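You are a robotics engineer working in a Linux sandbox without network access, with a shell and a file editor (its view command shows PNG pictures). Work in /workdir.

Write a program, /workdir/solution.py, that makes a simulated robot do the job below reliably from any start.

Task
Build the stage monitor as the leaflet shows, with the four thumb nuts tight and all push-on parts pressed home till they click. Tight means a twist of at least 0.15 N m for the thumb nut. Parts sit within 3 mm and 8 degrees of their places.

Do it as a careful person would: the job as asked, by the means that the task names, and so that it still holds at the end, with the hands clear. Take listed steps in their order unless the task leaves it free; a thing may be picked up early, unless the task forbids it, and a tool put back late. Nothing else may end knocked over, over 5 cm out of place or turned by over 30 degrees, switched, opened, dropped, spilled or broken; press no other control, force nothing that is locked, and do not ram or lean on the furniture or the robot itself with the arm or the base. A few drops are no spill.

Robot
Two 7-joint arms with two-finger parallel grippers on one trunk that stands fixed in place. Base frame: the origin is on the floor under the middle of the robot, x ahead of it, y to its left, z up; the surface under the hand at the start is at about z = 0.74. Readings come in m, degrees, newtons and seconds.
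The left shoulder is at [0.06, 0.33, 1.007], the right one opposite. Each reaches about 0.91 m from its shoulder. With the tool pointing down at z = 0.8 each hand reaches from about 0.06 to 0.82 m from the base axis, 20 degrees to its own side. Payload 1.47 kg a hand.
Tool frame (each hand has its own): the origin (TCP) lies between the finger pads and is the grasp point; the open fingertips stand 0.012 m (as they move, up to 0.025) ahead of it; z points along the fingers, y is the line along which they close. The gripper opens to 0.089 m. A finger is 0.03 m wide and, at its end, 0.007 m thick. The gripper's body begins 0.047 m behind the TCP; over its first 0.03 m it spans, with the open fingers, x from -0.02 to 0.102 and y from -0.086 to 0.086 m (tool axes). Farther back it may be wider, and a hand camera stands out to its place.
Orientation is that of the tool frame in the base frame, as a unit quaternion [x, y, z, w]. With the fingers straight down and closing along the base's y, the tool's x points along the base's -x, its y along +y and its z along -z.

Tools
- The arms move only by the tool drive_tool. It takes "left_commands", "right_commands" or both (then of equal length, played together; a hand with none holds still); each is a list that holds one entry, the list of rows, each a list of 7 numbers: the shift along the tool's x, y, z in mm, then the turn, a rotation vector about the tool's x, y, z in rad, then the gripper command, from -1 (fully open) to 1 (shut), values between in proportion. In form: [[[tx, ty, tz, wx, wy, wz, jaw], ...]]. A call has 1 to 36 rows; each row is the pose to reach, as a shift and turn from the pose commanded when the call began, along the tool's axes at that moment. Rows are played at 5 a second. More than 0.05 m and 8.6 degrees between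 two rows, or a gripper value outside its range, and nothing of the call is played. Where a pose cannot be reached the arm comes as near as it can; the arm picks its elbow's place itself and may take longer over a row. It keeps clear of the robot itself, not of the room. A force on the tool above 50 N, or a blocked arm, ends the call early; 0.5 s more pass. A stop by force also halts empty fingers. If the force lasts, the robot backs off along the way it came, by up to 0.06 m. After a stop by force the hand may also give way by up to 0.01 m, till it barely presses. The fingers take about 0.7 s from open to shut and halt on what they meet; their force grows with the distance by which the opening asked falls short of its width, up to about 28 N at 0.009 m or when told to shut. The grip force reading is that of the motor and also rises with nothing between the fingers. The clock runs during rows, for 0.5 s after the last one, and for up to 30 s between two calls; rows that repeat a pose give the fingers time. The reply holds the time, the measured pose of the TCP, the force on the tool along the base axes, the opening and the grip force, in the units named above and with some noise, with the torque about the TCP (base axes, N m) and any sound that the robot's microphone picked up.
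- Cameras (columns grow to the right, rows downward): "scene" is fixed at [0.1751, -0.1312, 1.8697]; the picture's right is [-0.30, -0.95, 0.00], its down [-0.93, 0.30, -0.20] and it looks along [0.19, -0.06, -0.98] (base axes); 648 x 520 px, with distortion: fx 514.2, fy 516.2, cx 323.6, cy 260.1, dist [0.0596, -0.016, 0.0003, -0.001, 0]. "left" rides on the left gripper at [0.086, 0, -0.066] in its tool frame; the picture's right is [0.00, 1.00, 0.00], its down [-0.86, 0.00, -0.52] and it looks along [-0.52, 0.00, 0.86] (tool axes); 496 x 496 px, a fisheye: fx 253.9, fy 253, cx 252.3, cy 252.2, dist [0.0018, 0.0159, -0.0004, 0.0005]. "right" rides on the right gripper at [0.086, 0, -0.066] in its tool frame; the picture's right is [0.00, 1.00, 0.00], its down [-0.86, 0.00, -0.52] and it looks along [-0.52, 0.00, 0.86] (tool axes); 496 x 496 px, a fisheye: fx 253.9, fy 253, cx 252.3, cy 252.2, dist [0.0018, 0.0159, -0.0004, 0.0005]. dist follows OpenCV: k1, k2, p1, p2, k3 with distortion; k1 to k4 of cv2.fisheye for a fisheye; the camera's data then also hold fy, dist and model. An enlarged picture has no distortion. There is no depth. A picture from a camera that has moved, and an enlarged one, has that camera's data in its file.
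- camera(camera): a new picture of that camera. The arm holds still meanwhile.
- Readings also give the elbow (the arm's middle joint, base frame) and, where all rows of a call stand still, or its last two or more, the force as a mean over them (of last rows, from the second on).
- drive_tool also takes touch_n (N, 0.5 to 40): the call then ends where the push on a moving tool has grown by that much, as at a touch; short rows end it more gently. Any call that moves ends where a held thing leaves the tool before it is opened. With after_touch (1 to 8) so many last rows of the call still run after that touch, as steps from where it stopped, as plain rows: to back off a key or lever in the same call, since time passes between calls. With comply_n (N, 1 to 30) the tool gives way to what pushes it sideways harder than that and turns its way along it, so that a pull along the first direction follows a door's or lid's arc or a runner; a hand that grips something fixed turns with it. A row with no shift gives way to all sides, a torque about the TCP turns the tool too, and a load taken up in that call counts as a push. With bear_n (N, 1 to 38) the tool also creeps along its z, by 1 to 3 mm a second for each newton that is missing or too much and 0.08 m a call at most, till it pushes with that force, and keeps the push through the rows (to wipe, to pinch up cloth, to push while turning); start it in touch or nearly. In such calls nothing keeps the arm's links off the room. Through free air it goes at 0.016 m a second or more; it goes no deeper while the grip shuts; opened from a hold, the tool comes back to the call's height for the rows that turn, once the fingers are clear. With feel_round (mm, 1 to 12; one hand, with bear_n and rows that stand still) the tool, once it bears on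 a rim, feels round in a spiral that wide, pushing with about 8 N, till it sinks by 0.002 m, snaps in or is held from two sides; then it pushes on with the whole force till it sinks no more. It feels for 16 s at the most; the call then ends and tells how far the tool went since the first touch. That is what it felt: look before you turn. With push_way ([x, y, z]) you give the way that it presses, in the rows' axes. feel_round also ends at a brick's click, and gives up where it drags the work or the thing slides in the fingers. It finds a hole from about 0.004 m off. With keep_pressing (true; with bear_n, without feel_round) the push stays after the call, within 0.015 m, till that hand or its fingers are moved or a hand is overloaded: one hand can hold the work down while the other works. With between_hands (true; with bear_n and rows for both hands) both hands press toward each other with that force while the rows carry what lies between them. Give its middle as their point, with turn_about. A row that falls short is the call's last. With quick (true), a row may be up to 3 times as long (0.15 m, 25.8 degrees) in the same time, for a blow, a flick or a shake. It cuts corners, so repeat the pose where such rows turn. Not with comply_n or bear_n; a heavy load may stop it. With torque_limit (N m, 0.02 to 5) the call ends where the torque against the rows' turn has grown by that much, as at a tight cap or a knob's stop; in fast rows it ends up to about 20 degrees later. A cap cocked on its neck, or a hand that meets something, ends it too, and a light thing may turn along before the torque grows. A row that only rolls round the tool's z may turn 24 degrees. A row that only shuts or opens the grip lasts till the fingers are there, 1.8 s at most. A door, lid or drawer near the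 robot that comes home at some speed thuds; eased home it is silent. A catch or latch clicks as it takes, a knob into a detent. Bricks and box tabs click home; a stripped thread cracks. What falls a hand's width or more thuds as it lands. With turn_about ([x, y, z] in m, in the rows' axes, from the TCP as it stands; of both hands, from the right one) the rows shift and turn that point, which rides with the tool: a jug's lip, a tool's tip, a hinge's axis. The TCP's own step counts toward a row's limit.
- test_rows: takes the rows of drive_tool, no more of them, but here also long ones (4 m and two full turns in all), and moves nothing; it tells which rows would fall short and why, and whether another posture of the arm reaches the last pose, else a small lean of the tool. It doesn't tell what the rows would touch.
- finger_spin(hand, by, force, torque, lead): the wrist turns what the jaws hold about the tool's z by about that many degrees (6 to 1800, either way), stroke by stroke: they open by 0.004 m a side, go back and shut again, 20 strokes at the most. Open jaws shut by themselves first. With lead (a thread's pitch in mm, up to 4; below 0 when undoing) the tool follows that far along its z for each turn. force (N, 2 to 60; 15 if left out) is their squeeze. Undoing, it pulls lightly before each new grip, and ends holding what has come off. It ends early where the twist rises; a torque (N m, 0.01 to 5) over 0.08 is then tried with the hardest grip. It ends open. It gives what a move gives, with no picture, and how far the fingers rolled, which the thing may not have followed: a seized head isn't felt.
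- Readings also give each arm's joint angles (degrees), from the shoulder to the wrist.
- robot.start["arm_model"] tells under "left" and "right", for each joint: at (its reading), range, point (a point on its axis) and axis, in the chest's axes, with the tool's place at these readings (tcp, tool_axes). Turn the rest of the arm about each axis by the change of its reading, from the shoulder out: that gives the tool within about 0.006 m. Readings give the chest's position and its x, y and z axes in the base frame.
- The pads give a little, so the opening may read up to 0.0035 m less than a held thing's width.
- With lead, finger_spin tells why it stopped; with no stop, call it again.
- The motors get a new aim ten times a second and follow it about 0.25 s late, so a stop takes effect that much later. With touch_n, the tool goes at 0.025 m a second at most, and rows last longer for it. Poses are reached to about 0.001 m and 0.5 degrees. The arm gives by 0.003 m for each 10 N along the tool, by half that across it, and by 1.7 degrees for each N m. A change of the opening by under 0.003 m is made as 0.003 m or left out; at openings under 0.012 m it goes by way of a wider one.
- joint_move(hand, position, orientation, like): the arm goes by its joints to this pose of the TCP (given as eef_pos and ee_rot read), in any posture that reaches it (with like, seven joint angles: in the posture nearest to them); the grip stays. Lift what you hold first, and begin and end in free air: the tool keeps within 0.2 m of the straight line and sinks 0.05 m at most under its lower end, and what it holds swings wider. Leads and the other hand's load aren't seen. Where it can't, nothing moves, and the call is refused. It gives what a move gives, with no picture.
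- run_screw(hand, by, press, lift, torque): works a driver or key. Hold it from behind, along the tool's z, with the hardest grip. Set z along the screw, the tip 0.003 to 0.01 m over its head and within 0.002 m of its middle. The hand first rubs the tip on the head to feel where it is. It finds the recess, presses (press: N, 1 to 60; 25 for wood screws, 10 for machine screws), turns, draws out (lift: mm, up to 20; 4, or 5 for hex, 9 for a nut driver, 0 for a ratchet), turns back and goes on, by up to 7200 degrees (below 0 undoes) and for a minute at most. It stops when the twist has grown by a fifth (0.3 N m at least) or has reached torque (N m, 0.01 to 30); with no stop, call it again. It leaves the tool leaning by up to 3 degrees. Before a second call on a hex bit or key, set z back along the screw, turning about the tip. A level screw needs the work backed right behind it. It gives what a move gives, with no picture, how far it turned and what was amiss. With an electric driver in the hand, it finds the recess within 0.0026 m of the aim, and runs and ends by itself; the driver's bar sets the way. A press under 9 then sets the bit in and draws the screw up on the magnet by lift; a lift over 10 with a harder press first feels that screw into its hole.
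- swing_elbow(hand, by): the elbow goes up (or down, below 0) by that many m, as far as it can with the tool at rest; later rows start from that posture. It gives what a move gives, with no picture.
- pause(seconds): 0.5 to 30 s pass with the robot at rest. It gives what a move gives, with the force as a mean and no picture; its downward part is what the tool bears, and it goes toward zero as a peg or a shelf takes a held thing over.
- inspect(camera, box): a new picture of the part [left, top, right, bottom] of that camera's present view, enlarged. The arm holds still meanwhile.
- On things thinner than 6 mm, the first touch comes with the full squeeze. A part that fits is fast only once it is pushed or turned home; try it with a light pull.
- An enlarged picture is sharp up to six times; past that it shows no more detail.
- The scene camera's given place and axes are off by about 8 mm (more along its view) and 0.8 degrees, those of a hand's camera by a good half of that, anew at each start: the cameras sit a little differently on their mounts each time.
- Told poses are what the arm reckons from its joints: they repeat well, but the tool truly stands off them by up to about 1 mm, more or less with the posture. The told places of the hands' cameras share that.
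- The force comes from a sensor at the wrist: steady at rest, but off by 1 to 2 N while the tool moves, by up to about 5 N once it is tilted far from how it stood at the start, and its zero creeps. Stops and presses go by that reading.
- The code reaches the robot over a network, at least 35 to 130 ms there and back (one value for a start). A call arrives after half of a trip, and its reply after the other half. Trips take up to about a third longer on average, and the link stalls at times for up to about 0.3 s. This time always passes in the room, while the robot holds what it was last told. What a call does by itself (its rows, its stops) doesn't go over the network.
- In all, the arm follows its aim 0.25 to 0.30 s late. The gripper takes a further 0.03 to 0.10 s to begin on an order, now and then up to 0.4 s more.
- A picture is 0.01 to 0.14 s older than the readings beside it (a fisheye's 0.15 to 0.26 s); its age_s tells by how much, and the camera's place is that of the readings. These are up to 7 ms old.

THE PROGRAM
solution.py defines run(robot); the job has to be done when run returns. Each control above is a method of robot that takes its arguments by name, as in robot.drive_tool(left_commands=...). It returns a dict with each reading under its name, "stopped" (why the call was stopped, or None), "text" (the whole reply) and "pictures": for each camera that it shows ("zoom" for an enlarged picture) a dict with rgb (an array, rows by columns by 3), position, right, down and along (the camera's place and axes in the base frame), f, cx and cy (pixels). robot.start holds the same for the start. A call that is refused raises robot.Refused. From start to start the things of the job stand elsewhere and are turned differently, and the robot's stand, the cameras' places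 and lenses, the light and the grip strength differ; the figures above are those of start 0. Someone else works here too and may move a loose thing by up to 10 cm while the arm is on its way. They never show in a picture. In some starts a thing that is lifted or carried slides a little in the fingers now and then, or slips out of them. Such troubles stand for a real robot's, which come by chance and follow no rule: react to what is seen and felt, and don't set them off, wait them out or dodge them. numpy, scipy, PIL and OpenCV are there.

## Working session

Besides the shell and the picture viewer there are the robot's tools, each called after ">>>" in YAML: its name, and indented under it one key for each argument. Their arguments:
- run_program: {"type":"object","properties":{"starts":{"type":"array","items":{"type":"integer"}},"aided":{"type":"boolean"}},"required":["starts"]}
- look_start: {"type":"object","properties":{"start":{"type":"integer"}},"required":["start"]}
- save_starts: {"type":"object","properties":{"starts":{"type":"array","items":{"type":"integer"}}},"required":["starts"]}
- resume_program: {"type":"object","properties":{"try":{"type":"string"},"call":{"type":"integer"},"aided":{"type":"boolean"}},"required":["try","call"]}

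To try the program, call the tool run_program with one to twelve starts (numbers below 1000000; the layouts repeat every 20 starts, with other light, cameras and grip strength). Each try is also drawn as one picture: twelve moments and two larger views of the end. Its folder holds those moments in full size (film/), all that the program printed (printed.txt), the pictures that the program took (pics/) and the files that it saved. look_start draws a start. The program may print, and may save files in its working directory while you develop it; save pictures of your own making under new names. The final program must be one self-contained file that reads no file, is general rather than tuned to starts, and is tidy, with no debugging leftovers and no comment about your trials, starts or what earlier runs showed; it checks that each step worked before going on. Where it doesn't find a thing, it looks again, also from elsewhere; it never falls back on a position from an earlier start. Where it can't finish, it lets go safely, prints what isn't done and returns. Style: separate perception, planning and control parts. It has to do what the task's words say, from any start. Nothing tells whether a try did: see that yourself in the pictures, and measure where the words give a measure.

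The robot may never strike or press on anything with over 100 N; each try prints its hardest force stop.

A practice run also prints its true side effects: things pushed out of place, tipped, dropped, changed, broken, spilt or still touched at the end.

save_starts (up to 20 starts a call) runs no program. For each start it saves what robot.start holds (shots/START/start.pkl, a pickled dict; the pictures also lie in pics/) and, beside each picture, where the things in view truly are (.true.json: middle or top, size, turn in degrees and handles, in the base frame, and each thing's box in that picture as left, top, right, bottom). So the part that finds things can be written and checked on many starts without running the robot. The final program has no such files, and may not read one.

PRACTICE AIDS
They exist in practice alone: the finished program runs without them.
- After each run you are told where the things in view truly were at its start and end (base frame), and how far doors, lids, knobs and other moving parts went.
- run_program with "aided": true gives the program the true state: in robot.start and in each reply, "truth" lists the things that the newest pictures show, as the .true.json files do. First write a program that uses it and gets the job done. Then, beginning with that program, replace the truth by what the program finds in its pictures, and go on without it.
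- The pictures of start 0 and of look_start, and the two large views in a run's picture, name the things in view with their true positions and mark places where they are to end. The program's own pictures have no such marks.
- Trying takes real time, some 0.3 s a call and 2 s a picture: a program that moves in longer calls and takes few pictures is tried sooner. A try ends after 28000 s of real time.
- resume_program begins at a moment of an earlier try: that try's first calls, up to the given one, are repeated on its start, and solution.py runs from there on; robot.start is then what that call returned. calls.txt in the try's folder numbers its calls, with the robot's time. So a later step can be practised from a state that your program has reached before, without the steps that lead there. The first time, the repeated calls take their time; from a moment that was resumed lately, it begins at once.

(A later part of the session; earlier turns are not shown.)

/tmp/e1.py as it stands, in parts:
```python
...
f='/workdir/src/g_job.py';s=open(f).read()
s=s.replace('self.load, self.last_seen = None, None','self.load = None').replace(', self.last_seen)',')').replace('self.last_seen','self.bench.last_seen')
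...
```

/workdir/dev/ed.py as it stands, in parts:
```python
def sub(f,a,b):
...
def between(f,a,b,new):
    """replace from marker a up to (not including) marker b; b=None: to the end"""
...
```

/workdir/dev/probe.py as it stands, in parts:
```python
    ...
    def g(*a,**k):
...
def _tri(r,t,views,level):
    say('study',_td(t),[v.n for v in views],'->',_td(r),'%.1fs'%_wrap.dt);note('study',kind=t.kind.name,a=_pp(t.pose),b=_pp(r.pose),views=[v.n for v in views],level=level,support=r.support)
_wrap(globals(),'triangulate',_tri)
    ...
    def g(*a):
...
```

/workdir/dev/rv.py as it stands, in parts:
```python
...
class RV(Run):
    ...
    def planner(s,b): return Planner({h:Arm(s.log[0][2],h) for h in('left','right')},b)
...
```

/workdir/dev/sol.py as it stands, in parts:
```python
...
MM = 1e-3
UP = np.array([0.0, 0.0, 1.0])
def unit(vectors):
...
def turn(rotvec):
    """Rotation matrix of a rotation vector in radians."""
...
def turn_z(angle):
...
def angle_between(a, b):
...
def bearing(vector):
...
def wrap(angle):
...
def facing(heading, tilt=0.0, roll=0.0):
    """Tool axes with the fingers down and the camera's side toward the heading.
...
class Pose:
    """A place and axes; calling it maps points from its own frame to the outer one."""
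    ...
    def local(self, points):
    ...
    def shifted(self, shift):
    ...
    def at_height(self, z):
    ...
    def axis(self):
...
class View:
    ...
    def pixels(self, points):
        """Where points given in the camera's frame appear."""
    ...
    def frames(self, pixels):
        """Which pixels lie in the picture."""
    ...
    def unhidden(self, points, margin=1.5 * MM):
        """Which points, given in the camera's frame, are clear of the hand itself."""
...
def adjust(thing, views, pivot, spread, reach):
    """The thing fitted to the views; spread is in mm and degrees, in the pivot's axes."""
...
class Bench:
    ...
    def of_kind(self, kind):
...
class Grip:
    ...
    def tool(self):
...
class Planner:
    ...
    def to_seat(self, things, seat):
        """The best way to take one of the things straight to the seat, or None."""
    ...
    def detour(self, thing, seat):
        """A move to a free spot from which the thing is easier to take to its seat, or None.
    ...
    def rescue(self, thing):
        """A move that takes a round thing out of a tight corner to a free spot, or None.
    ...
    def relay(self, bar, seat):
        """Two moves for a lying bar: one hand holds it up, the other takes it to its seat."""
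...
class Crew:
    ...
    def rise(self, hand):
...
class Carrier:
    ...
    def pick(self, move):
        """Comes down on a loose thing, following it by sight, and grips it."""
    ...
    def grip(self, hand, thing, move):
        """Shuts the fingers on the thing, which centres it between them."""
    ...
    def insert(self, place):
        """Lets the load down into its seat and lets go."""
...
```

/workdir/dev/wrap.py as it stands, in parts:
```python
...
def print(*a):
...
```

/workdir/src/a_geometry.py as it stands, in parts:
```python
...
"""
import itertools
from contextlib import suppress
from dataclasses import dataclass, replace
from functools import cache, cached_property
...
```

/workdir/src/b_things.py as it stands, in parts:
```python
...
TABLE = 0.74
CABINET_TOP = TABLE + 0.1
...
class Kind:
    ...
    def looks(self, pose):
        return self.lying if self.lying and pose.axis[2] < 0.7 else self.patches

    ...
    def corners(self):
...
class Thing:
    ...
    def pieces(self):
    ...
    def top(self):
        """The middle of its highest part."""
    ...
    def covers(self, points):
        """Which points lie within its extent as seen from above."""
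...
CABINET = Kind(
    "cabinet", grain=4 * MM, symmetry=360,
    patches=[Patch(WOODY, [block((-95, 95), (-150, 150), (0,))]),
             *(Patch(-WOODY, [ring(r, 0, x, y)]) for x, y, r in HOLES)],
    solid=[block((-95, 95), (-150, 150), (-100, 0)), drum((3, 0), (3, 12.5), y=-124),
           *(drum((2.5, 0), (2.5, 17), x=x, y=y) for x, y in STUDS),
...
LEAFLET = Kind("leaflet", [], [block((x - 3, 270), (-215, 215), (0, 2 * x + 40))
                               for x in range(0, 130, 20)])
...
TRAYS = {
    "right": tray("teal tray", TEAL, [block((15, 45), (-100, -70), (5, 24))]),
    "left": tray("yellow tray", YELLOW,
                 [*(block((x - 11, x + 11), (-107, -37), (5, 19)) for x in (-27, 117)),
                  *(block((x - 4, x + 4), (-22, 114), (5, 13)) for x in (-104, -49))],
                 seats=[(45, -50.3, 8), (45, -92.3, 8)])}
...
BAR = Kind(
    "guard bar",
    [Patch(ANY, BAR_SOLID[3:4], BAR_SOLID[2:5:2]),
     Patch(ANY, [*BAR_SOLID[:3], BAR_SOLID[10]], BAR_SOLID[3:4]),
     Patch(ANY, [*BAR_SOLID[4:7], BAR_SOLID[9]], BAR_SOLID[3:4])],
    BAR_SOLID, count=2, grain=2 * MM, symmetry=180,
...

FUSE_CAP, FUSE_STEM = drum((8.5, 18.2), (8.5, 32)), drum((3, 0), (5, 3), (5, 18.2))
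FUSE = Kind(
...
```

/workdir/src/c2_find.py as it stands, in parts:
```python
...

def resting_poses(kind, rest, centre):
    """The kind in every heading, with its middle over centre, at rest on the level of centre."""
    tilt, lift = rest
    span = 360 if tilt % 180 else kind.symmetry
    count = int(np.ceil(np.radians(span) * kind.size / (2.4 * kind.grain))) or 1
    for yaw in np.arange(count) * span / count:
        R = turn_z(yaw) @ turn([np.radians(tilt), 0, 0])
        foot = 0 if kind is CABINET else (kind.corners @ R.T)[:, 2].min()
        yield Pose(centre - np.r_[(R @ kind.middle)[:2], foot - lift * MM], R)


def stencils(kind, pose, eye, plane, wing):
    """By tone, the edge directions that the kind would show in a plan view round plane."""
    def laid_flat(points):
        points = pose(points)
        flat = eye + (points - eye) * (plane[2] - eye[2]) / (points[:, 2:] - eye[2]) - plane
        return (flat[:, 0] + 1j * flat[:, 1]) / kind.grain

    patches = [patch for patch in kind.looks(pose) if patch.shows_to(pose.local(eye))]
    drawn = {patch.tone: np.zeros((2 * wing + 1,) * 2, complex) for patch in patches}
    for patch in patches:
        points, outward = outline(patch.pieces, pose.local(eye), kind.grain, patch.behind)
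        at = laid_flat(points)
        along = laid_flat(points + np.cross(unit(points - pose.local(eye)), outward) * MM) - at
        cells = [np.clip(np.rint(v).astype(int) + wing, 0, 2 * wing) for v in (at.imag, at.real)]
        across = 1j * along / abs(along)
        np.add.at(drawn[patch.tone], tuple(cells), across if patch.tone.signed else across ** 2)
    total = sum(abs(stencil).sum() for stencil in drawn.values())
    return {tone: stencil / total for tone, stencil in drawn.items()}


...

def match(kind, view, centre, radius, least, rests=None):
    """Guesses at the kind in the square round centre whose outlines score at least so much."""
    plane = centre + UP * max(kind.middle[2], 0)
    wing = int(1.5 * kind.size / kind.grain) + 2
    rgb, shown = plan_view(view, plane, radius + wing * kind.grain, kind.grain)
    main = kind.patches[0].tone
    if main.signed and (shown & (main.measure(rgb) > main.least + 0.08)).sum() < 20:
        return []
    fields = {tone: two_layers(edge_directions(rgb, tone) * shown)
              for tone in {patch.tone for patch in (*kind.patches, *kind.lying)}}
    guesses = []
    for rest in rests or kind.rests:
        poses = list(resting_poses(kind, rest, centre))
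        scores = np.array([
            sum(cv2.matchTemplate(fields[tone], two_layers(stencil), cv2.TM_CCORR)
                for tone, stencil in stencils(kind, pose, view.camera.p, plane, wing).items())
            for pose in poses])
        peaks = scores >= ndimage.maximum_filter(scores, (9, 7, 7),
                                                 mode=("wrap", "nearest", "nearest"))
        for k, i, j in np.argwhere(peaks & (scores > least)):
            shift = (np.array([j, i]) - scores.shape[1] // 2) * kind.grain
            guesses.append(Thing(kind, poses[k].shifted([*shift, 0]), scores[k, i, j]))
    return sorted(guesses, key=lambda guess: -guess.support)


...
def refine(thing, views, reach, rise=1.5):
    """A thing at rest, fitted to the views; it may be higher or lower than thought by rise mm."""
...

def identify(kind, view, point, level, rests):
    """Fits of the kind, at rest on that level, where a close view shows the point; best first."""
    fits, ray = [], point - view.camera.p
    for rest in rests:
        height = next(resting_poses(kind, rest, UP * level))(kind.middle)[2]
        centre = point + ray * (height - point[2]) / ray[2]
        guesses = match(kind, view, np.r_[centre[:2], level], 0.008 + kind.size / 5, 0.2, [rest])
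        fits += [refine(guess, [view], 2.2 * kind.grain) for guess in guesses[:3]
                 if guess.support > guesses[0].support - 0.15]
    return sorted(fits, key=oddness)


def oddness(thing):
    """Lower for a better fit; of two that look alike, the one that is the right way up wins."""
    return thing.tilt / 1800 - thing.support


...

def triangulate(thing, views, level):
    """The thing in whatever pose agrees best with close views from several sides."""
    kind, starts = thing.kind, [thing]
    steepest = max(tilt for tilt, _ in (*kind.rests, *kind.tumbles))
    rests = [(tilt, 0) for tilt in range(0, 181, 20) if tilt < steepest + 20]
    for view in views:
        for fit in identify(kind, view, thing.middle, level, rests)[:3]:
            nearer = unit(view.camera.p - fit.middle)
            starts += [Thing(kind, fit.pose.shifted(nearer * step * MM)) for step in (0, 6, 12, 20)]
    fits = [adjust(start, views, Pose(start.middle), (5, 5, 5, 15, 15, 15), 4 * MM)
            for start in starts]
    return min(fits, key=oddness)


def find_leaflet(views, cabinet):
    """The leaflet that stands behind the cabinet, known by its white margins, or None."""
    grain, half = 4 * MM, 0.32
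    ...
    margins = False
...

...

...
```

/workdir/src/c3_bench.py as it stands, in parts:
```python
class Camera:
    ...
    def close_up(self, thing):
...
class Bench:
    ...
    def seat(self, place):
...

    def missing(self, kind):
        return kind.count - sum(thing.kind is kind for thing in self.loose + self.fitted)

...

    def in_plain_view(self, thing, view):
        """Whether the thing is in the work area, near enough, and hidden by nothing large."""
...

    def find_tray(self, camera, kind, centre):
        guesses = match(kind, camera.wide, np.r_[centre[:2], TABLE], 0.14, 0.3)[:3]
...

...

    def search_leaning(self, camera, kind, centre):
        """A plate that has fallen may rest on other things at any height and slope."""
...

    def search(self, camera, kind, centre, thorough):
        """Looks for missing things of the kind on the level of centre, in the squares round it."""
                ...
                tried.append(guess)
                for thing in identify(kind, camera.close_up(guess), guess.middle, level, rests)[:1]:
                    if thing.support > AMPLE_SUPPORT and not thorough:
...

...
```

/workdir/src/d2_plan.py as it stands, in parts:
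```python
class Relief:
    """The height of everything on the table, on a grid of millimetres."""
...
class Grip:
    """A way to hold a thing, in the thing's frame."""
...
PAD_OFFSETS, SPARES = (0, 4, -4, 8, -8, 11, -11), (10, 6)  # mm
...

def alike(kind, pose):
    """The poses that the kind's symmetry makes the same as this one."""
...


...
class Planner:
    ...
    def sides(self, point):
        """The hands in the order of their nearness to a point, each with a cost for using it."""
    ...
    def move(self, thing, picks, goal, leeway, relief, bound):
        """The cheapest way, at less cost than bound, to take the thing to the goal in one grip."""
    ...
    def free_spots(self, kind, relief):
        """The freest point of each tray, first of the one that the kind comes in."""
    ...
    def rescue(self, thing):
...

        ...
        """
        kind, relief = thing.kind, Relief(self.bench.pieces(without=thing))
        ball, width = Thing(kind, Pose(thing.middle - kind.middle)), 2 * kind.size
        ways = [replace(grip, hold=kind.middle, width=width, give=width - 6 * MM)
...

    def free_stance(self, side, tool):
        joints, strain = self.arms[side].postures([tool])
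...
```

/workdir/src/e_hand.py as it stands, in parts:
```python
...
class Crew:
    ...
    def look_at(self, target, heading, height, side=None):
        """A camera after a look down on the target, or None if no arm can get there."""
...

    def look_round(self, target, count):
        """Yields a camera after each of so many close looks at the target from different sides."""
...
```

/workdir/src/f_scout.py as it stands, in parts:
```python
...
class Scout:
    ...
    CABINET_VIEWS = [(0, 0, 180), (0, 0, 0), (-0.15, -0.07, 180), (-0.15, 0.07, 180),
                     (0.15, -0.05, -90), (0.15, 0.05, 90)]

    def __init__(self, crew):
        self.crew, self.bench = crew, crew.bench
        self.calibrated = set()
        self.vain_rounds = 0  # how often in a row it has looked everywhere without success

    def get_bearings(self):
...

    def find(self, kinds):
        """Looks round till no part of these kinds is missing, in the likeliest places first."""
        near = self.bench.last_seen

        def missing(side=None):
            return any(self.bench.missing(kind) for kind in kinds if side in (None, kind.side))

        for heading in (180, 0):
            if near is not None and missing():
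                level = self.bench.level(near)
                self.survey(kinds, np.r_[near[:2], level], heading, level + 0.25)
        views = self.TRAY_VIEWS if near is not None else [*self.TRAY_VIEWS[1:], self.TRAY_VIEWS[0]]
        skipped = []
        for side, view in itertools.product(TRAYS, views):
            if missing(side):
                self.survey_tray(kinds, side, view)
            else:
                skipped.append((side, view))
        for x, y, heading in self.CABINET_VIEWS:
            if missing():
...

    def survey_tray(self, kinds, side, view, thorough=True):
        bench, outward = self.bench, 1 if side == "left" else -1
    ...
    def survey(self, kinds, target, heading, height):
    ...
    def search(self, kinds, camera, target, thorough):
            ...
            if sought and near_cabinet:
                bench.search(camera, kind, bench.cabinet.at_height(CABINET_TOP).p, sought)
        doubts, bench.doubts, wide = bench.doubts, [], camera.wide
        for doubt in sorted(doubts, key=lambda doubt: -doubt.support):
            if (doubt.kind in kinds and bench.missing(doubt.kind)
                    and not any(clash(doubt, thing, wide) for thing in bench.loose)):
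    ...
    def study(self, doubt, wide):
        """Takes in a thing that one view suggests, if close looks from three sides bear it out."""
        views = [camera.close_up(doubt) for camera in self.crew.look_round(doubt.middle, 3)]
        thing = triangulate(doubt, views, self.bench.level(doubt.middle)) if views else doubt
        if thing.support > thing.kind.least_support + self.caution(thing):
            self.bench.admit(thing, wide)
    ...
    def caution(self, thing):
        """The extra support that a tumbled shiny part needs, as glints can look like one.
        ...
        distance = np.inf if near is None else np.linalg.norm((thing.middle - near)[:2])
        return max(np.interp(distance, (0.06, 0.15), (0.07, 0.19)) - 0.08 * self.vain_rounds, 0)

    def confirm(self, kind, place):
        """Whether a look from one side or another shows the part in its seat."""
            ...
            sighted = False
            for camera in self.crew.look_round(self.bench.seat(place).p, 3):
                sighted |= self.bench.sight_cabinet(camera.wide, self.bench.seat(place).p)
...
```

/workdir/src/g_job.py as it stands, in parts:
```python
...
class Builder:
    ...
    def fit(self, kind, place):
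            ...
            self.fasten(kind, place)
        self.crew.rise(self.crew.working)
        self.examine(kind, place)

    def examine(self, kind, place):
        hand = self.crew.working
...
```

View /tmp/a.png

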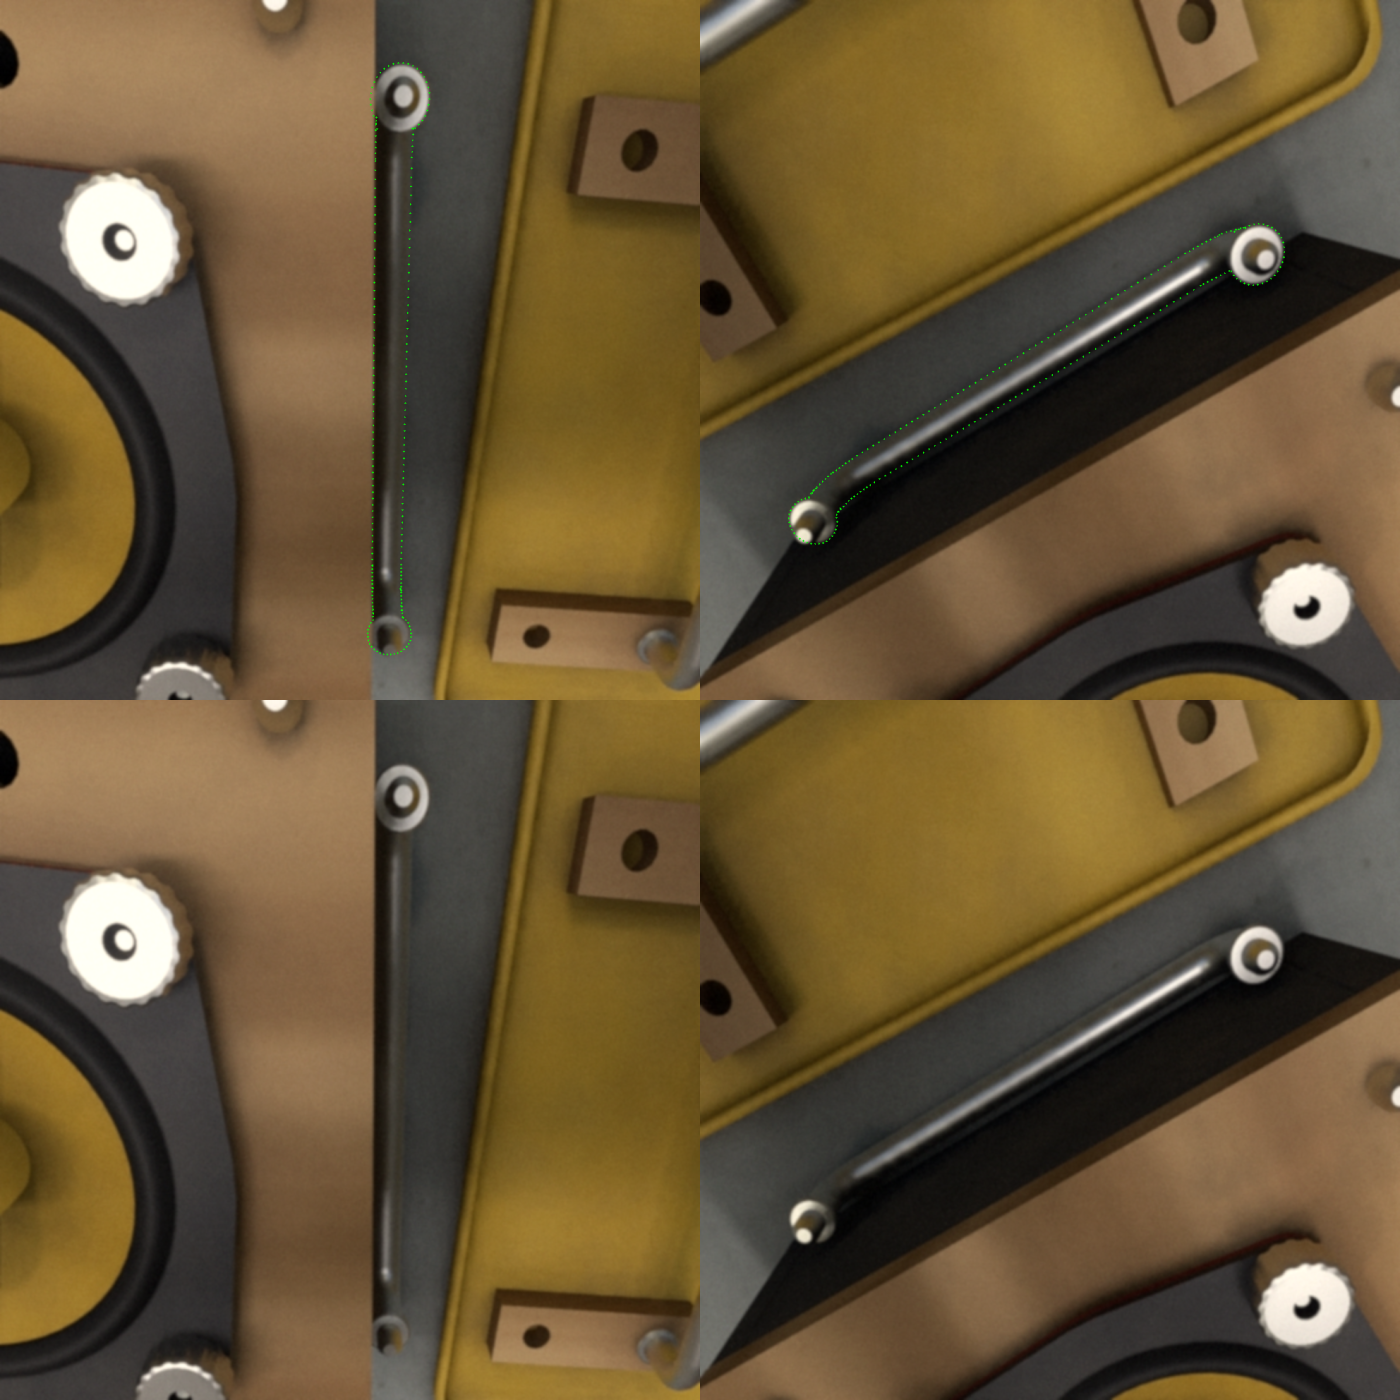

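```bash
cd /workdir; cp -r src dev/src_025; cat dev/ed.py; cat > /tmp/e.py <<'E'
from ed import *
# ---- things
sub('b_things.py','''        return self.lying if self.lying and pose.axis[2] < 0.7 else self.patches''','''        return self.lying if self.lying and abs(pose.axis[2]) < 0.7 else self.patches''')
sub('b_things.py','''FUSE_CAP, FUSE_STEM =''','''PROPPED = [(0, 0), (25, 0), (155, 0), (180, 0)]  # how a bar may stand against a wall

FUSE_CAP, FUSE_STEM =''')
# ---- finding
between('c2_find.py','def resting_poses','def stencils','''def resting_poses(kind, rest, centre, along=None):
    """The kind with its middle over centre, at rest on the level of centre.

    It comes in every heading or, with along, in those that lie about along that bearing.
    """
    tilt, lift = rest
    span = 360 if tilt % 180 else kind.symmetry
    count = int(np.ceil(np.radians(span) * kind.size / (2.4 * kind.grain))) or 1
    for yaw in np.arange(count) * span / count:
        if along is None or abs(wrap(2 * (yaw - along))) < 2 * 15:
            R = turn_z(yaw) @ turn([np.radians(tilt), 0, 0])
            foot = 0 if kind is CABINET else (kind.corners @ R.T)[:, 2].min()
            yield Pose(centre - np.r_[(R @ kind.middle)[:2], foot - lift * MM], R)


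''')
sub('c2_find.py','def match(kind, view, centre, radius, least, rests=None):','def match(kind, view, centre, radius, least, rests=None, along=None):')
sub('c2_find.py','poses = list(resting_poses(kind, rest, centre))','poses = list(resting_poses(kind, rest, centre, along))')
between('c2_find.py','def identify','def oddness','''def identify(thing, view, level, rests):
    """Fits of that kind, at rest on that level, where a close view shows the thing; best first."""
    kind, fits, ray = thing.kind, [], thing.middle - view.camera.p
    along = thing.pose.heading if kind is BAR else None
    for rest in rests:
        height = next(resting_poses(kind, rest, UP * level))(kind.middle)[2]
        centre = np.r_[(view.camera.p + ray * (height - view.camera.p[2]) / ray[2])[:2], level]
        guesses = match(kind, view, centre, 0.008 + kind.size / 5, 0.2, [rest], along)
        fits += [refine(guess, [view], 2.2 * kind.grain) for guess in guesses[:3]
                 if guess.support > guesses[0].support - 0.15]
    return sorted(fits, key=oddness)


''')
between('c2_find.py','def triangulate','def find_leaflet','''def triangulate(thing, views, level):
    """The thing in whatever poses agree with close views from several sides; best first."""
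    kind, starts = thing.kind, [thing]
    steepest = 180 if kind is BAR else max(tilt for tilt, _ in (*kind.rests, *kind.tumbles))
    rests = [(tilt, 0) for tilt in range(0, 181, 20) if tilt < steepest + 20]
    for view in views:
        for fit in identify(thing, view, level, rests)[:5 if kind is BAR else 3]:
            nearer = unit(view.camera.p - fit.middle)
            starts += [Thing(kind, fit.pose.shifted(nearer * step * MM)) for step in (0, 6, 12, 20)]
    fits = [adjust(start, views, Pose(start.middle), (5, 5, 5, 15, 15, 15), 4 * MM)
            for start in starts]
    return sorted(fits, key=oddness)


''')
# ---- bench
between('c3_bench.py','    def in_plain_view','    def find_tray','''    def hides(self, thing, view):
        """Whether something large stands between the thing and the camera."""
        ray = np.linspace(thing.middle, view.camera.p, 80)
        return any(other.covers(ray[ray[:, 2] < other.top[2]]).any() for other in self.tall
                   if other.kind is LEAFLET or thing.middle[2] < CABINET_TOP - 0.03)

    def in_plain_view(self, thing, view):
        """Whether the thing is in the work area, near enough, and hidden by nothing large."""
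        middle, seen = thing.middle, view.camera.local(thing.middle)
        return (self.area.covers(middle) and not self.hides(thing, view)
                and angle_between(middle - view.camera.p, -UP) < 48
                and view.frames(view.pixels(seen)) and view.unhidden(seen, 0.01))

''')
sub('c3_bench.py','''    def search_leaning(''','''    def search_walls(self, camera):
        """A bar that has fallen may stand against the cabinet, either way up."""
        foot, guesses = self.cabinet.at_height(TABLE), []
        for across, along in enumerate((foot.heading + 90, foot.heading)):
            wall = CABINET.corners[:, across].max()
            guesses += [guess for guess in match(BAR, camera.wide, foot.p, 0.18, 0.3, PROPPED, along)
                        if 0 < abs(foot.local(guess.middle)[across]) - wall < 0.025
                        and self.in_plain_view(guess, camera.wide)]
        for guess in sorted(guesses, key=oddness)[:3]:
            fits = identify(guess, camera.close_up(guess), TABLE, PROPPED)
            if fits and fits[0].support > BAR.least_support:
                return self.doubts.append(fits[0])

    def search_leaning(''')
sub('c3_bench.py','identify(kind, camera.close_up(guess), guess.middle, level, rests)[:1]','identify(guess, camera.close_up(guess), level, rests)[:1]')
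sub('c3_bench.py','''    def missing(self, kind):''','''    def has_at(self, kind, point):
        """Whether a part of the kind is known to be at that point."""
        return any(thing.kind is kind and np.linalg.norm(thing.middle - point) < 8 * MM
                   for thing in self.loose + self.fitted)

    def missing(self, kind):''')
# ---- planner
sub('d2_plan.py','''def alike(kind, pose):''','''def leg_grips(bar):
    """The ways to pinch one leg of a bar, with the fingers closing along the bar."""
    found = []
    for heading, tilt, offset in itertools.product((90, -90), range(60, 301, 10), PAD_OFFSETS):
        axes = facing(heading, tilt)
        lean = angle_between(bar.pose.R @ axes[:, 2], -UP)
        if lean < 60:
            found.append(Grip(axes, np.array([72, 0, 14]) * MM, 14 * MM, 7 * MM, offset * MM,
                              8 * MM, lean / 30 + (offset / 11) ** 2, 8 * MM))
    return found


def alike(kind, pose):''')
sub('d2_plan.py','''        kind, relief = thing.kind, Relief(self.bench.pieces(without=thing))
        ball, width''','''        if thing.kind is BAR:
            return self.rescue_bar(thing)
        kind, relief = thing.kind, Relief(self.bench.pieces(without=thing))
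        ball, width''')
sub('d2_plan.py','''    def free_stance(''','''    def rescue_bar(self, bar):
        """A move that takes a bar by a leg to a free spot, where it will lie flat; or None."""
        relief = Relief([*self.bench.pieces(without=bar), *bar.pieces[2:5]])
        picks = [(grip, choices) for grip, choices in self.picks(bar, leg_grips(bar), relief)
                 if choices]
        for spot in self.free_spots(BAR, relief) if picks else ():
            for tilt in (94, 70, 120, 150):
                goal = next(resting_poses(BAR, (tilt, 0), spot, self.bench.cabinet.heading + 12))
                if move := self.move(bar, picks, goal, 6 * MM, relief, 15):
                    return move
        return None

    def free_stance(''')
# ---- hands
between('e_hand.py','    def look_round',None,'''    def look_round(self, target):
        """Yields a camera after each of several close looks at the target from different sides."""
        return filter(None, (self.look_at(target, heading, max(target[2] + 0.15, 0.955))
                             for heading in (180, 60, -60, 120, -120, 0)))


''')
# ---- scout
sub('f_scout.py','''        self.vain_rounds = 0  # how often in a row it has looked everywhere without success
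''','''        self.leads = []  # places where parts have gone missing, the latest first
        self.vain_rounds = 0  # how often in a row it has looked everywhere without success
''')
between('f_scout.py','    def find(self, kinds)','    def survey_tray','''    def find(self, kinds, enough=lambda: False):
        """Looks for the missing parts of these kinds where they were lost and then, unless those
        that are known are enough for now, all round."""
        bench = self.bench
        if bench.last_seen is not None and self.lacks(kinds):
            self.leads.insert(0, bench.last_seen)
        bench.last_seen = None
        for lead, heading in itertools.product(self.leads[:1 if enough() else 3], (180, 0)):
            if self.lacks(kinds):
                level = bench.level(lead)
                self.survey(kinds, np.r_[lead[:2], level], heading, level + 0.25)
        if self.lacks(kinds) and not enough():
            self.look_all_round(kinds)
            self.vain_rounds += 1
        bench.phantoms.clear()
        if not self.lacks(kinds):
            self.leads, self.vain_rounds = [], 0

    def lacks(self, kinds, side=None):
        return any(self.bench.missing(kind) for kind in kinds if side in (None, kind.side))

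    def look_all_round(self, kinds):
        """Searches the whole table till nothing is missing, the likeliest places first."""
        views = self.TRAY_VIEWS if self.leads else [*self.TRAY_VIEWS[1:], self.TRAY_VIEWS[0]]
        skipped = []
        for side, view in itertools.product(TRAYS, views):
            if self.lacks(kinds, side):
                self.survey_tray(kinds, side, view)
            else:
                skipped.append((side, view))
        for x, y, heading in self.CABINET_VIEWS:
            if self.lacks(kinds):
                target = self.bench.cabinet((x, y, 0))
                self.survey(kinds, np.r_[target[:2], self.bench.level(target)], heading, 1.05)
        for side, view in skipped:
            if self.lacks(kinds):
                self.survey_tray(kinds, side, view)

''')
sub('f_scout.py','''                bench.search(camera, kind, bench.cabinet.at_height(CABINET_TOP).p, sought)
''','''                bench.search(camera, kind, bench.cabinet.at_height(CABINET_TOP).p, sought)
            if sought and near_cabinet and kind is BAR and bench.missing(kind):
                bench.search_walls(camera)
''')
between('f_scout.py','        views = [camera.close_up(doubt) for','        if thing.support > thing.kind.least','''        cameras = (camera for camera in self.crew.look_round(doubt.middle)
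                   if not self.bench.hides(doubt, camera.wide))
        views = [camera.close_up(doubt) for camera in itertools.islice(cameras, 3)]
        fits = triangulate(doubt, views, self.bench.level(doubt.middle)) if views else [doubt]
        thing = next((fit for fit in fits if not self.bench.has_at(fit.kind, fit.middle)), fits[0])
''')
between('f_scout.py','        near = self.bench.last_seen\n        distance','        return max(np.interp','''        distance = min([np.inf, *(np.linalg.norm((thing.middle - lead)[:2]) for lead in self.leads)])
''')
sub('f_scout.py','''self.crew.look_round(self.bench.seat(place).p, 3):''','''itertools.islice(self.crew.look_round(self.bench.seat(place).p), 3):''')
E
dev/py /tmp/e.py
```

```text
def sub(f,a,b):
    f='/workdir/src/'+f;s=open(f).read();assert s.count(a)==1,(f,a,s.count(a));open(f,'w').write(s.replace(a,b))
def between(f,a,b,new):
    """replace from marker a up to (not including) marker b; b=None: to the end"""
    f='/workdir/src/'+f;s=open(f).read();assert s.count(a)==1,(f,a,s.count(a));i=s.index(a);j=len(s) if b is None else s.index(b,i+1)
    open(f,'w').write(s[:i]+new+s[j:])
```

```bash
cd /workdir; cat > /tmp/e.py <<'E'
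from ed import *
sub('a_geometry.py','import itertools\n','import itertools\nfrom collections import Counter\n')
sub('f_scout.py','''        self.vain_rounds = 0  # how often in a row it has looked everywhere without success
''','''        self.vain_rounds = Counter()  # by kind, how often it has looked everywhere without success
''')
sub('f_scout.py','''                     (0.15, -0.05, -90), (0.15, 0.05, 90)]
''','''                     (0.15, -0.05, -90), (0.15, 0.05, 90)]
    MOST_VAIN_ROUNDS = 3
''')
between('f_scout.py','    def find(self, kinds','    def lacks','''    def find(self, kinds):
        """Looks for the missing parts of these kinds where they were lost, and then all round."""
        bench = self.bench
        kinds = [kind for kind in kinds if self.vain_rounds[kind] < self.MOST_VAIN_ROUNDS]
        if bench.last_seen is not None:
            self.leads, bench.last_seen = [bench.last_seen, *self.leads[:1]], None
        for lead, heading in itertools.product(self.leads, (180, 0)):
            if self.lacks(kinds):
                level = bench.level(lead)
                self.survey(kinds, np.r_[lead[:2], level], heading, level + 0.25)
        # After a round in vain, the parts that are at hand are used up before the next one.
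        urgent = [kind for kind in kinds if not (self.vain_rounds[kind] and bench.of_kind(kind))]
        self.look_all_round(urgent)
        self.vain_rounds.update(filter(bench.missing, urgent))
        bench.phantoms.clear()
        if not self.lacks(kinds):
            self.leads = []

''')
between('f_scout.py','        distance = min([np.inf','    def confirm','''        distances = [np.linalg.norm((thing.middle - lead)[:2]) for lead in self.leads]
        extra = np.interp(min(distances, default=np.inf), (0.06, 0.15), (0.07, 0.19))
        return max(extra - 0.08 * self.vain_rounds[thing.kind], 0)

''')
sub('g_job.py','''        self.crew.rise(self.crew.working)
        self.examine(kind, place)
''','''        self.crew.rise(self.crew.working)
        self.examine(kind, place)
        self.bench.last_seen = None
''')
E
dev/py /tmp/e.py; grep -n 'has_tumbled' src/*; grep -a '' runs/020_start86/log.txt | awk '/DROPPED guard/{f=1} f' | grep -a '^# ' | grep -av 'fit cabinet' | cut -c1-200 | head -30
```

```text
src/b_things.py:163:    def has_tumbled(self):
src/c3_bench.py:90:        if thing.has_tumbled:
src/f_scout.py:171:        if not (thing.has_tumbled and thing.kind.shiny):
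# DROPPED guard bar [539 -216 899] t0 s1.00 row 10 gap 0.0
# >> guard bar: dropped on purpose
# LETGO guard bar [539 -216 899] t0 s1.00 above aim 47.0
# ==== guard bar (0, 39, -11) call 1169 t 2219
# study guard bar [541 -194 851] t69 s0.61 [1192, 1196, 1200] -> guard bar [540 -193 850] t78 s0.70 32.6s
# admit guard bar [540 -193 850] t78 s0.70
# search [0.54 -0.22 0.84] 137s missing ['thumb nut'] weak ['guard bar [528 8 754] t83 s0.55']
# PICK l [528 8 754] t83 c0.0(g0.0 p0.0 u0.0) gap20 h90/0 t0/45 lift0.0
# sight guard bar [1205] s0.61 [0.5 0.3 0.0] [0.3 2.2 -0.4] at [528.2 8.0 754.1] t85
# sight guard bar [1205, 1210] s0.48 [0.1 0.1 -0.0] [0.2 1.7 -0.0] at [528.3 8.1 754.1] t87
#    feel 5 short -0.0 side [-0.2 -0.3] 
# sight_load guard bar [1216] s0.59 [-0.3 -0.0 0.0] [1.1 -0.1 0.2] at [398.0 -0.3 953.8] t43
# hand_over guard bar [1222] s0.53 [-0.4 -0.4 -0.3] [0.7 -0.4 -0.5] at [398.9 -1.9 953.7] t37
#    feel 5 short -0.1 side [0.1 -0.3] 
# hand_over guard bar [1222, 1226] s0.33 [0.1 -0.0 -0.2] [1.3 -0.3 0.1] at [398.9 -2.8 953.4] t36
#    feel 5 short -0.3 side [0.7 -0.2] 
# sight_load guard bar [1237] s0.78 [-0.3 -0.1 -0.0] [-0.2 0.4 0.5] at [541.2 -216.2 871.0] t1
#    feel 4 short 9.4 side [-0.6 0.1] T
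# LETGO guard bar [535 -217 853] t2 s1.00 above aim 0.9
# seated guard bar 1248 True s0.84 [0.4 0.1 2.2] t0.3
#    feel 4 short 7.2 side [0.4 -0.0] T
# gauge 2.2 clicks 0
#    feel 4 short 5.8 side [-0.5 0.3] T
# gauge 0.8 clicks 1
# seated guard bar 1259 True s0.86 [0.4 -0.2 0.4] t0.1
# STEP OK guard bar 300
# ==== guard bar (0, 85, -11) call 1259 t 2491
# >> guard bar: no hand can get a grip on it
# ==== guard bar (0, 85, -11) call 1259 t 2491
# study guard bar [526 -195 851] t71 s0.61 [1278, 1282, 1286] -> guard bar [527 -194 849] t78 s0.63 34.4s
```

```bash
cd /workdir; cat > /tmp/e.py <<'E'
from ed import *
between('f_scout.py','    def caution','    def confirm','''    def caution(self, thing):
        """The extra support that a tumbled shiny part needs, as glints can look like one.

        It is less near where the part was lost, and after each search that was in vain.
        But any straight edge looks much like a bar that stands.
        """
        if not (thing.has_tumbled and thing.kind.shiny):
            return 0
        distances = [np.linalg.norm((thing.middle - lead)[:2]) for lead in self.leads]
        extra = np.interp(min(distances, default=np.inf), (0.06, 0.15), (0.07, 0.19))
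        stands = thing.kind is BAR and abs(thing.pose.axis[2]) > 0.7
        return max(extra - 0.08 * self.vain_rounds[thing.kind], 0.1 * stands)

''')
E
dev/py /tmp/e.py; sed -i "s/^    say('study',_td(t),\[v.n for v in views\],'->',_td(r),/    r,r2=r[0],r[1:];say('study',_td(t),[v.n for v in views],'->',_td(r),'|',[_td(x) for x in r2 if np.linalg.norm(x.middle-r.middle)>.006][:1],/" dev/probe.py; grep -n "say('study'" dev/probe.py | cut -c1-200; dev/build.sh dev/probe.py; cat > /tmp/f.py <<'E'
from rv import *
import time
r=RV('025_start155');b=r.bench(500)
wides=[n for n in r.vn if 500<n<720 and r.log[n][0]=='camera']
class Cam:
    def close_up(s,t): s.asked.append(t);return s.wide
for n in wides[:16]:
    c=Cam();c.asked=[];c.wide=r.view(n);b.doubts=[];t=time.process_time()
    b.search_walls(c)
    print(n,np.round(b.cabinet.local(c.wide.camera.p),2),'%.1fs'%(time.process_time()-t),[(np.round(b.cabinet.local(g.middle)*1e3).tolist(),round(g.tilt),round(g.support,2)) for g in c.asked],'=>',[(np.round(b.cabinet.local(g.middle)*1e3).tolist(),round(g.tilt),round(g.support,2)) for g in b.doubts])
k=[k for n,t,k in r.notes if t=='study' and 544 in k['views']][0]
t=time.process_time();f=triangulate(Thing(BAR,Pose(*k['a'])),[r.view(n) for n in (544,548)],TABLE);print(time.process_time()-t,[(np.round(b.cabinet.local(g.middle)*1e3).tolist(),round(g.tilt),round(g.support,2)) for g in f[:8]])
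bar=f[0];b.loose.append(bar);p=r.planner(b)
for name,fn in(('seat',lambda:p.to_seat([bar],b.seat(BAR.seats[0]))),('relay',lambda:p.relay(bar,b.seat(BAR.seats[0]))),('detour',lambda:p.detour(bar,b.seat(BAR.seats[0]))),('rescue',lambda:p.rescue(bar))):
    t=time.process_time();m=fn();print(name,time.process_time()-t,m and (m.pick.side,m.cost,m.grip.cost,m.grip.offset,m.pick.cost,m.pick.tool.axis,m.pick.tool.heading,m.put.tool.axis,m.put.tool.heading,m.put.lift,Thing(BAR,m.aim).middle,Thing(BAR,m.aim).tilt))
E
dev/py /tmp/f.py
```

```text
37:    r,r2=r[0],r[1:];say('study',_td(t),[v.n for v in views],'->',_td(r),'|',[_td(x) for x in r2 if np.linalg.norm(x.middle-r.middle)>.006][:1],'%.1fs'%_wrap.dt);note('study',kind=t.kind.name,a=_pp(
503 [-0.05  0.17  0.21] 3.7s [([3.0, 152.0, -78.0], 25, np.float32(0.83)), ([-23.0, 150.0, -78.0], 25, np.float32(0.74)), ([9.0, 160.0, -77.0], 0, np.float32(0.67))] => [([4.0, 150.0, -77.0], 0, np.float64(0.51))]
511 [0.08 0.18 0.21] 2.1s [([5.0, 152.0, -78.0], 25, np.float32(0.81))] => [([2.0, 154.0, -79.0], 152, np.float64(0.67))]
526 [-0.09  0.34  0.27] 2.1s [([-100.0, -12.0, -78.0], 25, np.float32(0.74))] => [([-103.0, -16.0, -77.0], 180, np.float64(0.84))]
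534 [0.04 0.31 0.22] 2.0s [([3.0, 160.0, -79.0], 155, np.float32(0.75))] => [([-4.0, 154.0, -78.0], 29, np.float64(0.65))]
543 [-0.06  0.15  0.18] 2.0s [([1.0, 156.0, -78.0], 25, np.float32(0.64))] => [([2.0, 158.0, -77.0], 180, np.float64(0.67))]
547 [0.04 0.2  0.18] 3.5s [([5.0, 156.0, -78.0], 25, np.float32(0.6)), ([-7.0, 156.0, -77.0], 0, np.float32(0.55)), ([11.0, 154.0, -79.0], 155, np.float32(0.63))] => []
551 [0.04 0.09 0.18] 1.2s [] => []
555 [-0.19  0.46  0.22] 2.8s [([-33.0, 162.0, -79.0], 155, np.float32(0.53)), ([-37.0, 170.0, -77.0], 180, np.float32(0.51))] => [([-36.0, 194.0, -79.0], 154, np.float64(0.55))]
561 [-0.03  0.48  0.22] 2.0s [([5.0, 152.0, -79.0], 155, np.float32(0.72))] => [([0.0, 163.0, -79.0], 156, np.float64(0.6))]
567 [0.02 0.24 0.22] 2.0s [([3.0, 160.0, -79.0], 155, np.float32(0.7))] => [([13.0, 149.0, -78.0], 26, np.float64(0.55))]
577 [-0.17  0.28  0.23] 2.1s [([3.0, 160.0, -79.0], 155, np.float32(0.67))] => [([8.0, 153.0, -78.0], 26, np.float64(0.6))]
583 [-0.02  0.25  0.18] 3.4s [([3.0, 158.0, -79.0], 155, np.float32(0.74)), ([-9.0, 158.0, -79.0], 155, np.float32(0.66)), ([13.0, 164.0, -78.0], 25, np.float32(0.58))] => []
594 [-0.07  0.    0.28] 3.5s [([-110.0, -20.0, -77.0], 0, np.float32(0.48)), ([-110.0, -48.0, -77.0], 0, np.float32(0.48)), ([-110.0, -40.0, -77.0], 0, np.float32(0.48))] => []
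616 [-0.07 -0.13  0.24] 3.5s [([-110.0, 16.0, -77.0], 0, np.float32(0.56)), ([-110.0, 44.0, -77.0], 0, np.float32(0.56)), ([-110.0, -68.0, -77.0], 0, np.float32(0.55))] => []
620 [ 0.03 -0.08  0.24] 1.3s [] => []
624 [ 0.03 -0.19  0.24] 3.3s [([25.0, -158.0, -77.0], 0, np.float32(0.62)), ([-23.0, -158.0, -77.0], 0, np.float32(0.59)), ([11.0, -158.0, -77.0], 0, np.float32(0.58))] => []
6.307328367000004 [([5.0, 158.0, -76.0], 2, np.float64(0.49)), ([1.0, 163.0, -67.0], 4, np.float64(0.47)), ([5.0, 158.0, -74.0], 2, np.float64(0.47)), ([4.0, 157.0, -71.0], 15, np.float64(0.46)), ([3.0, 155.0, -72.0], 2, np.float64(0.4)), ([-8.0, 155.0, -77.0], 17, np.float64(0.41)), ([0.0, 163.0, -71.0], 6, np.float64(0.4)), ([-9.0, 156.0, -74.0], 16, np.float64(0.41))]
seat 0.5912328980000012 None
relay 0.04718607800000285 None
detour 0.4994092419999987 None
rescue 0.14772725699999967 None
```

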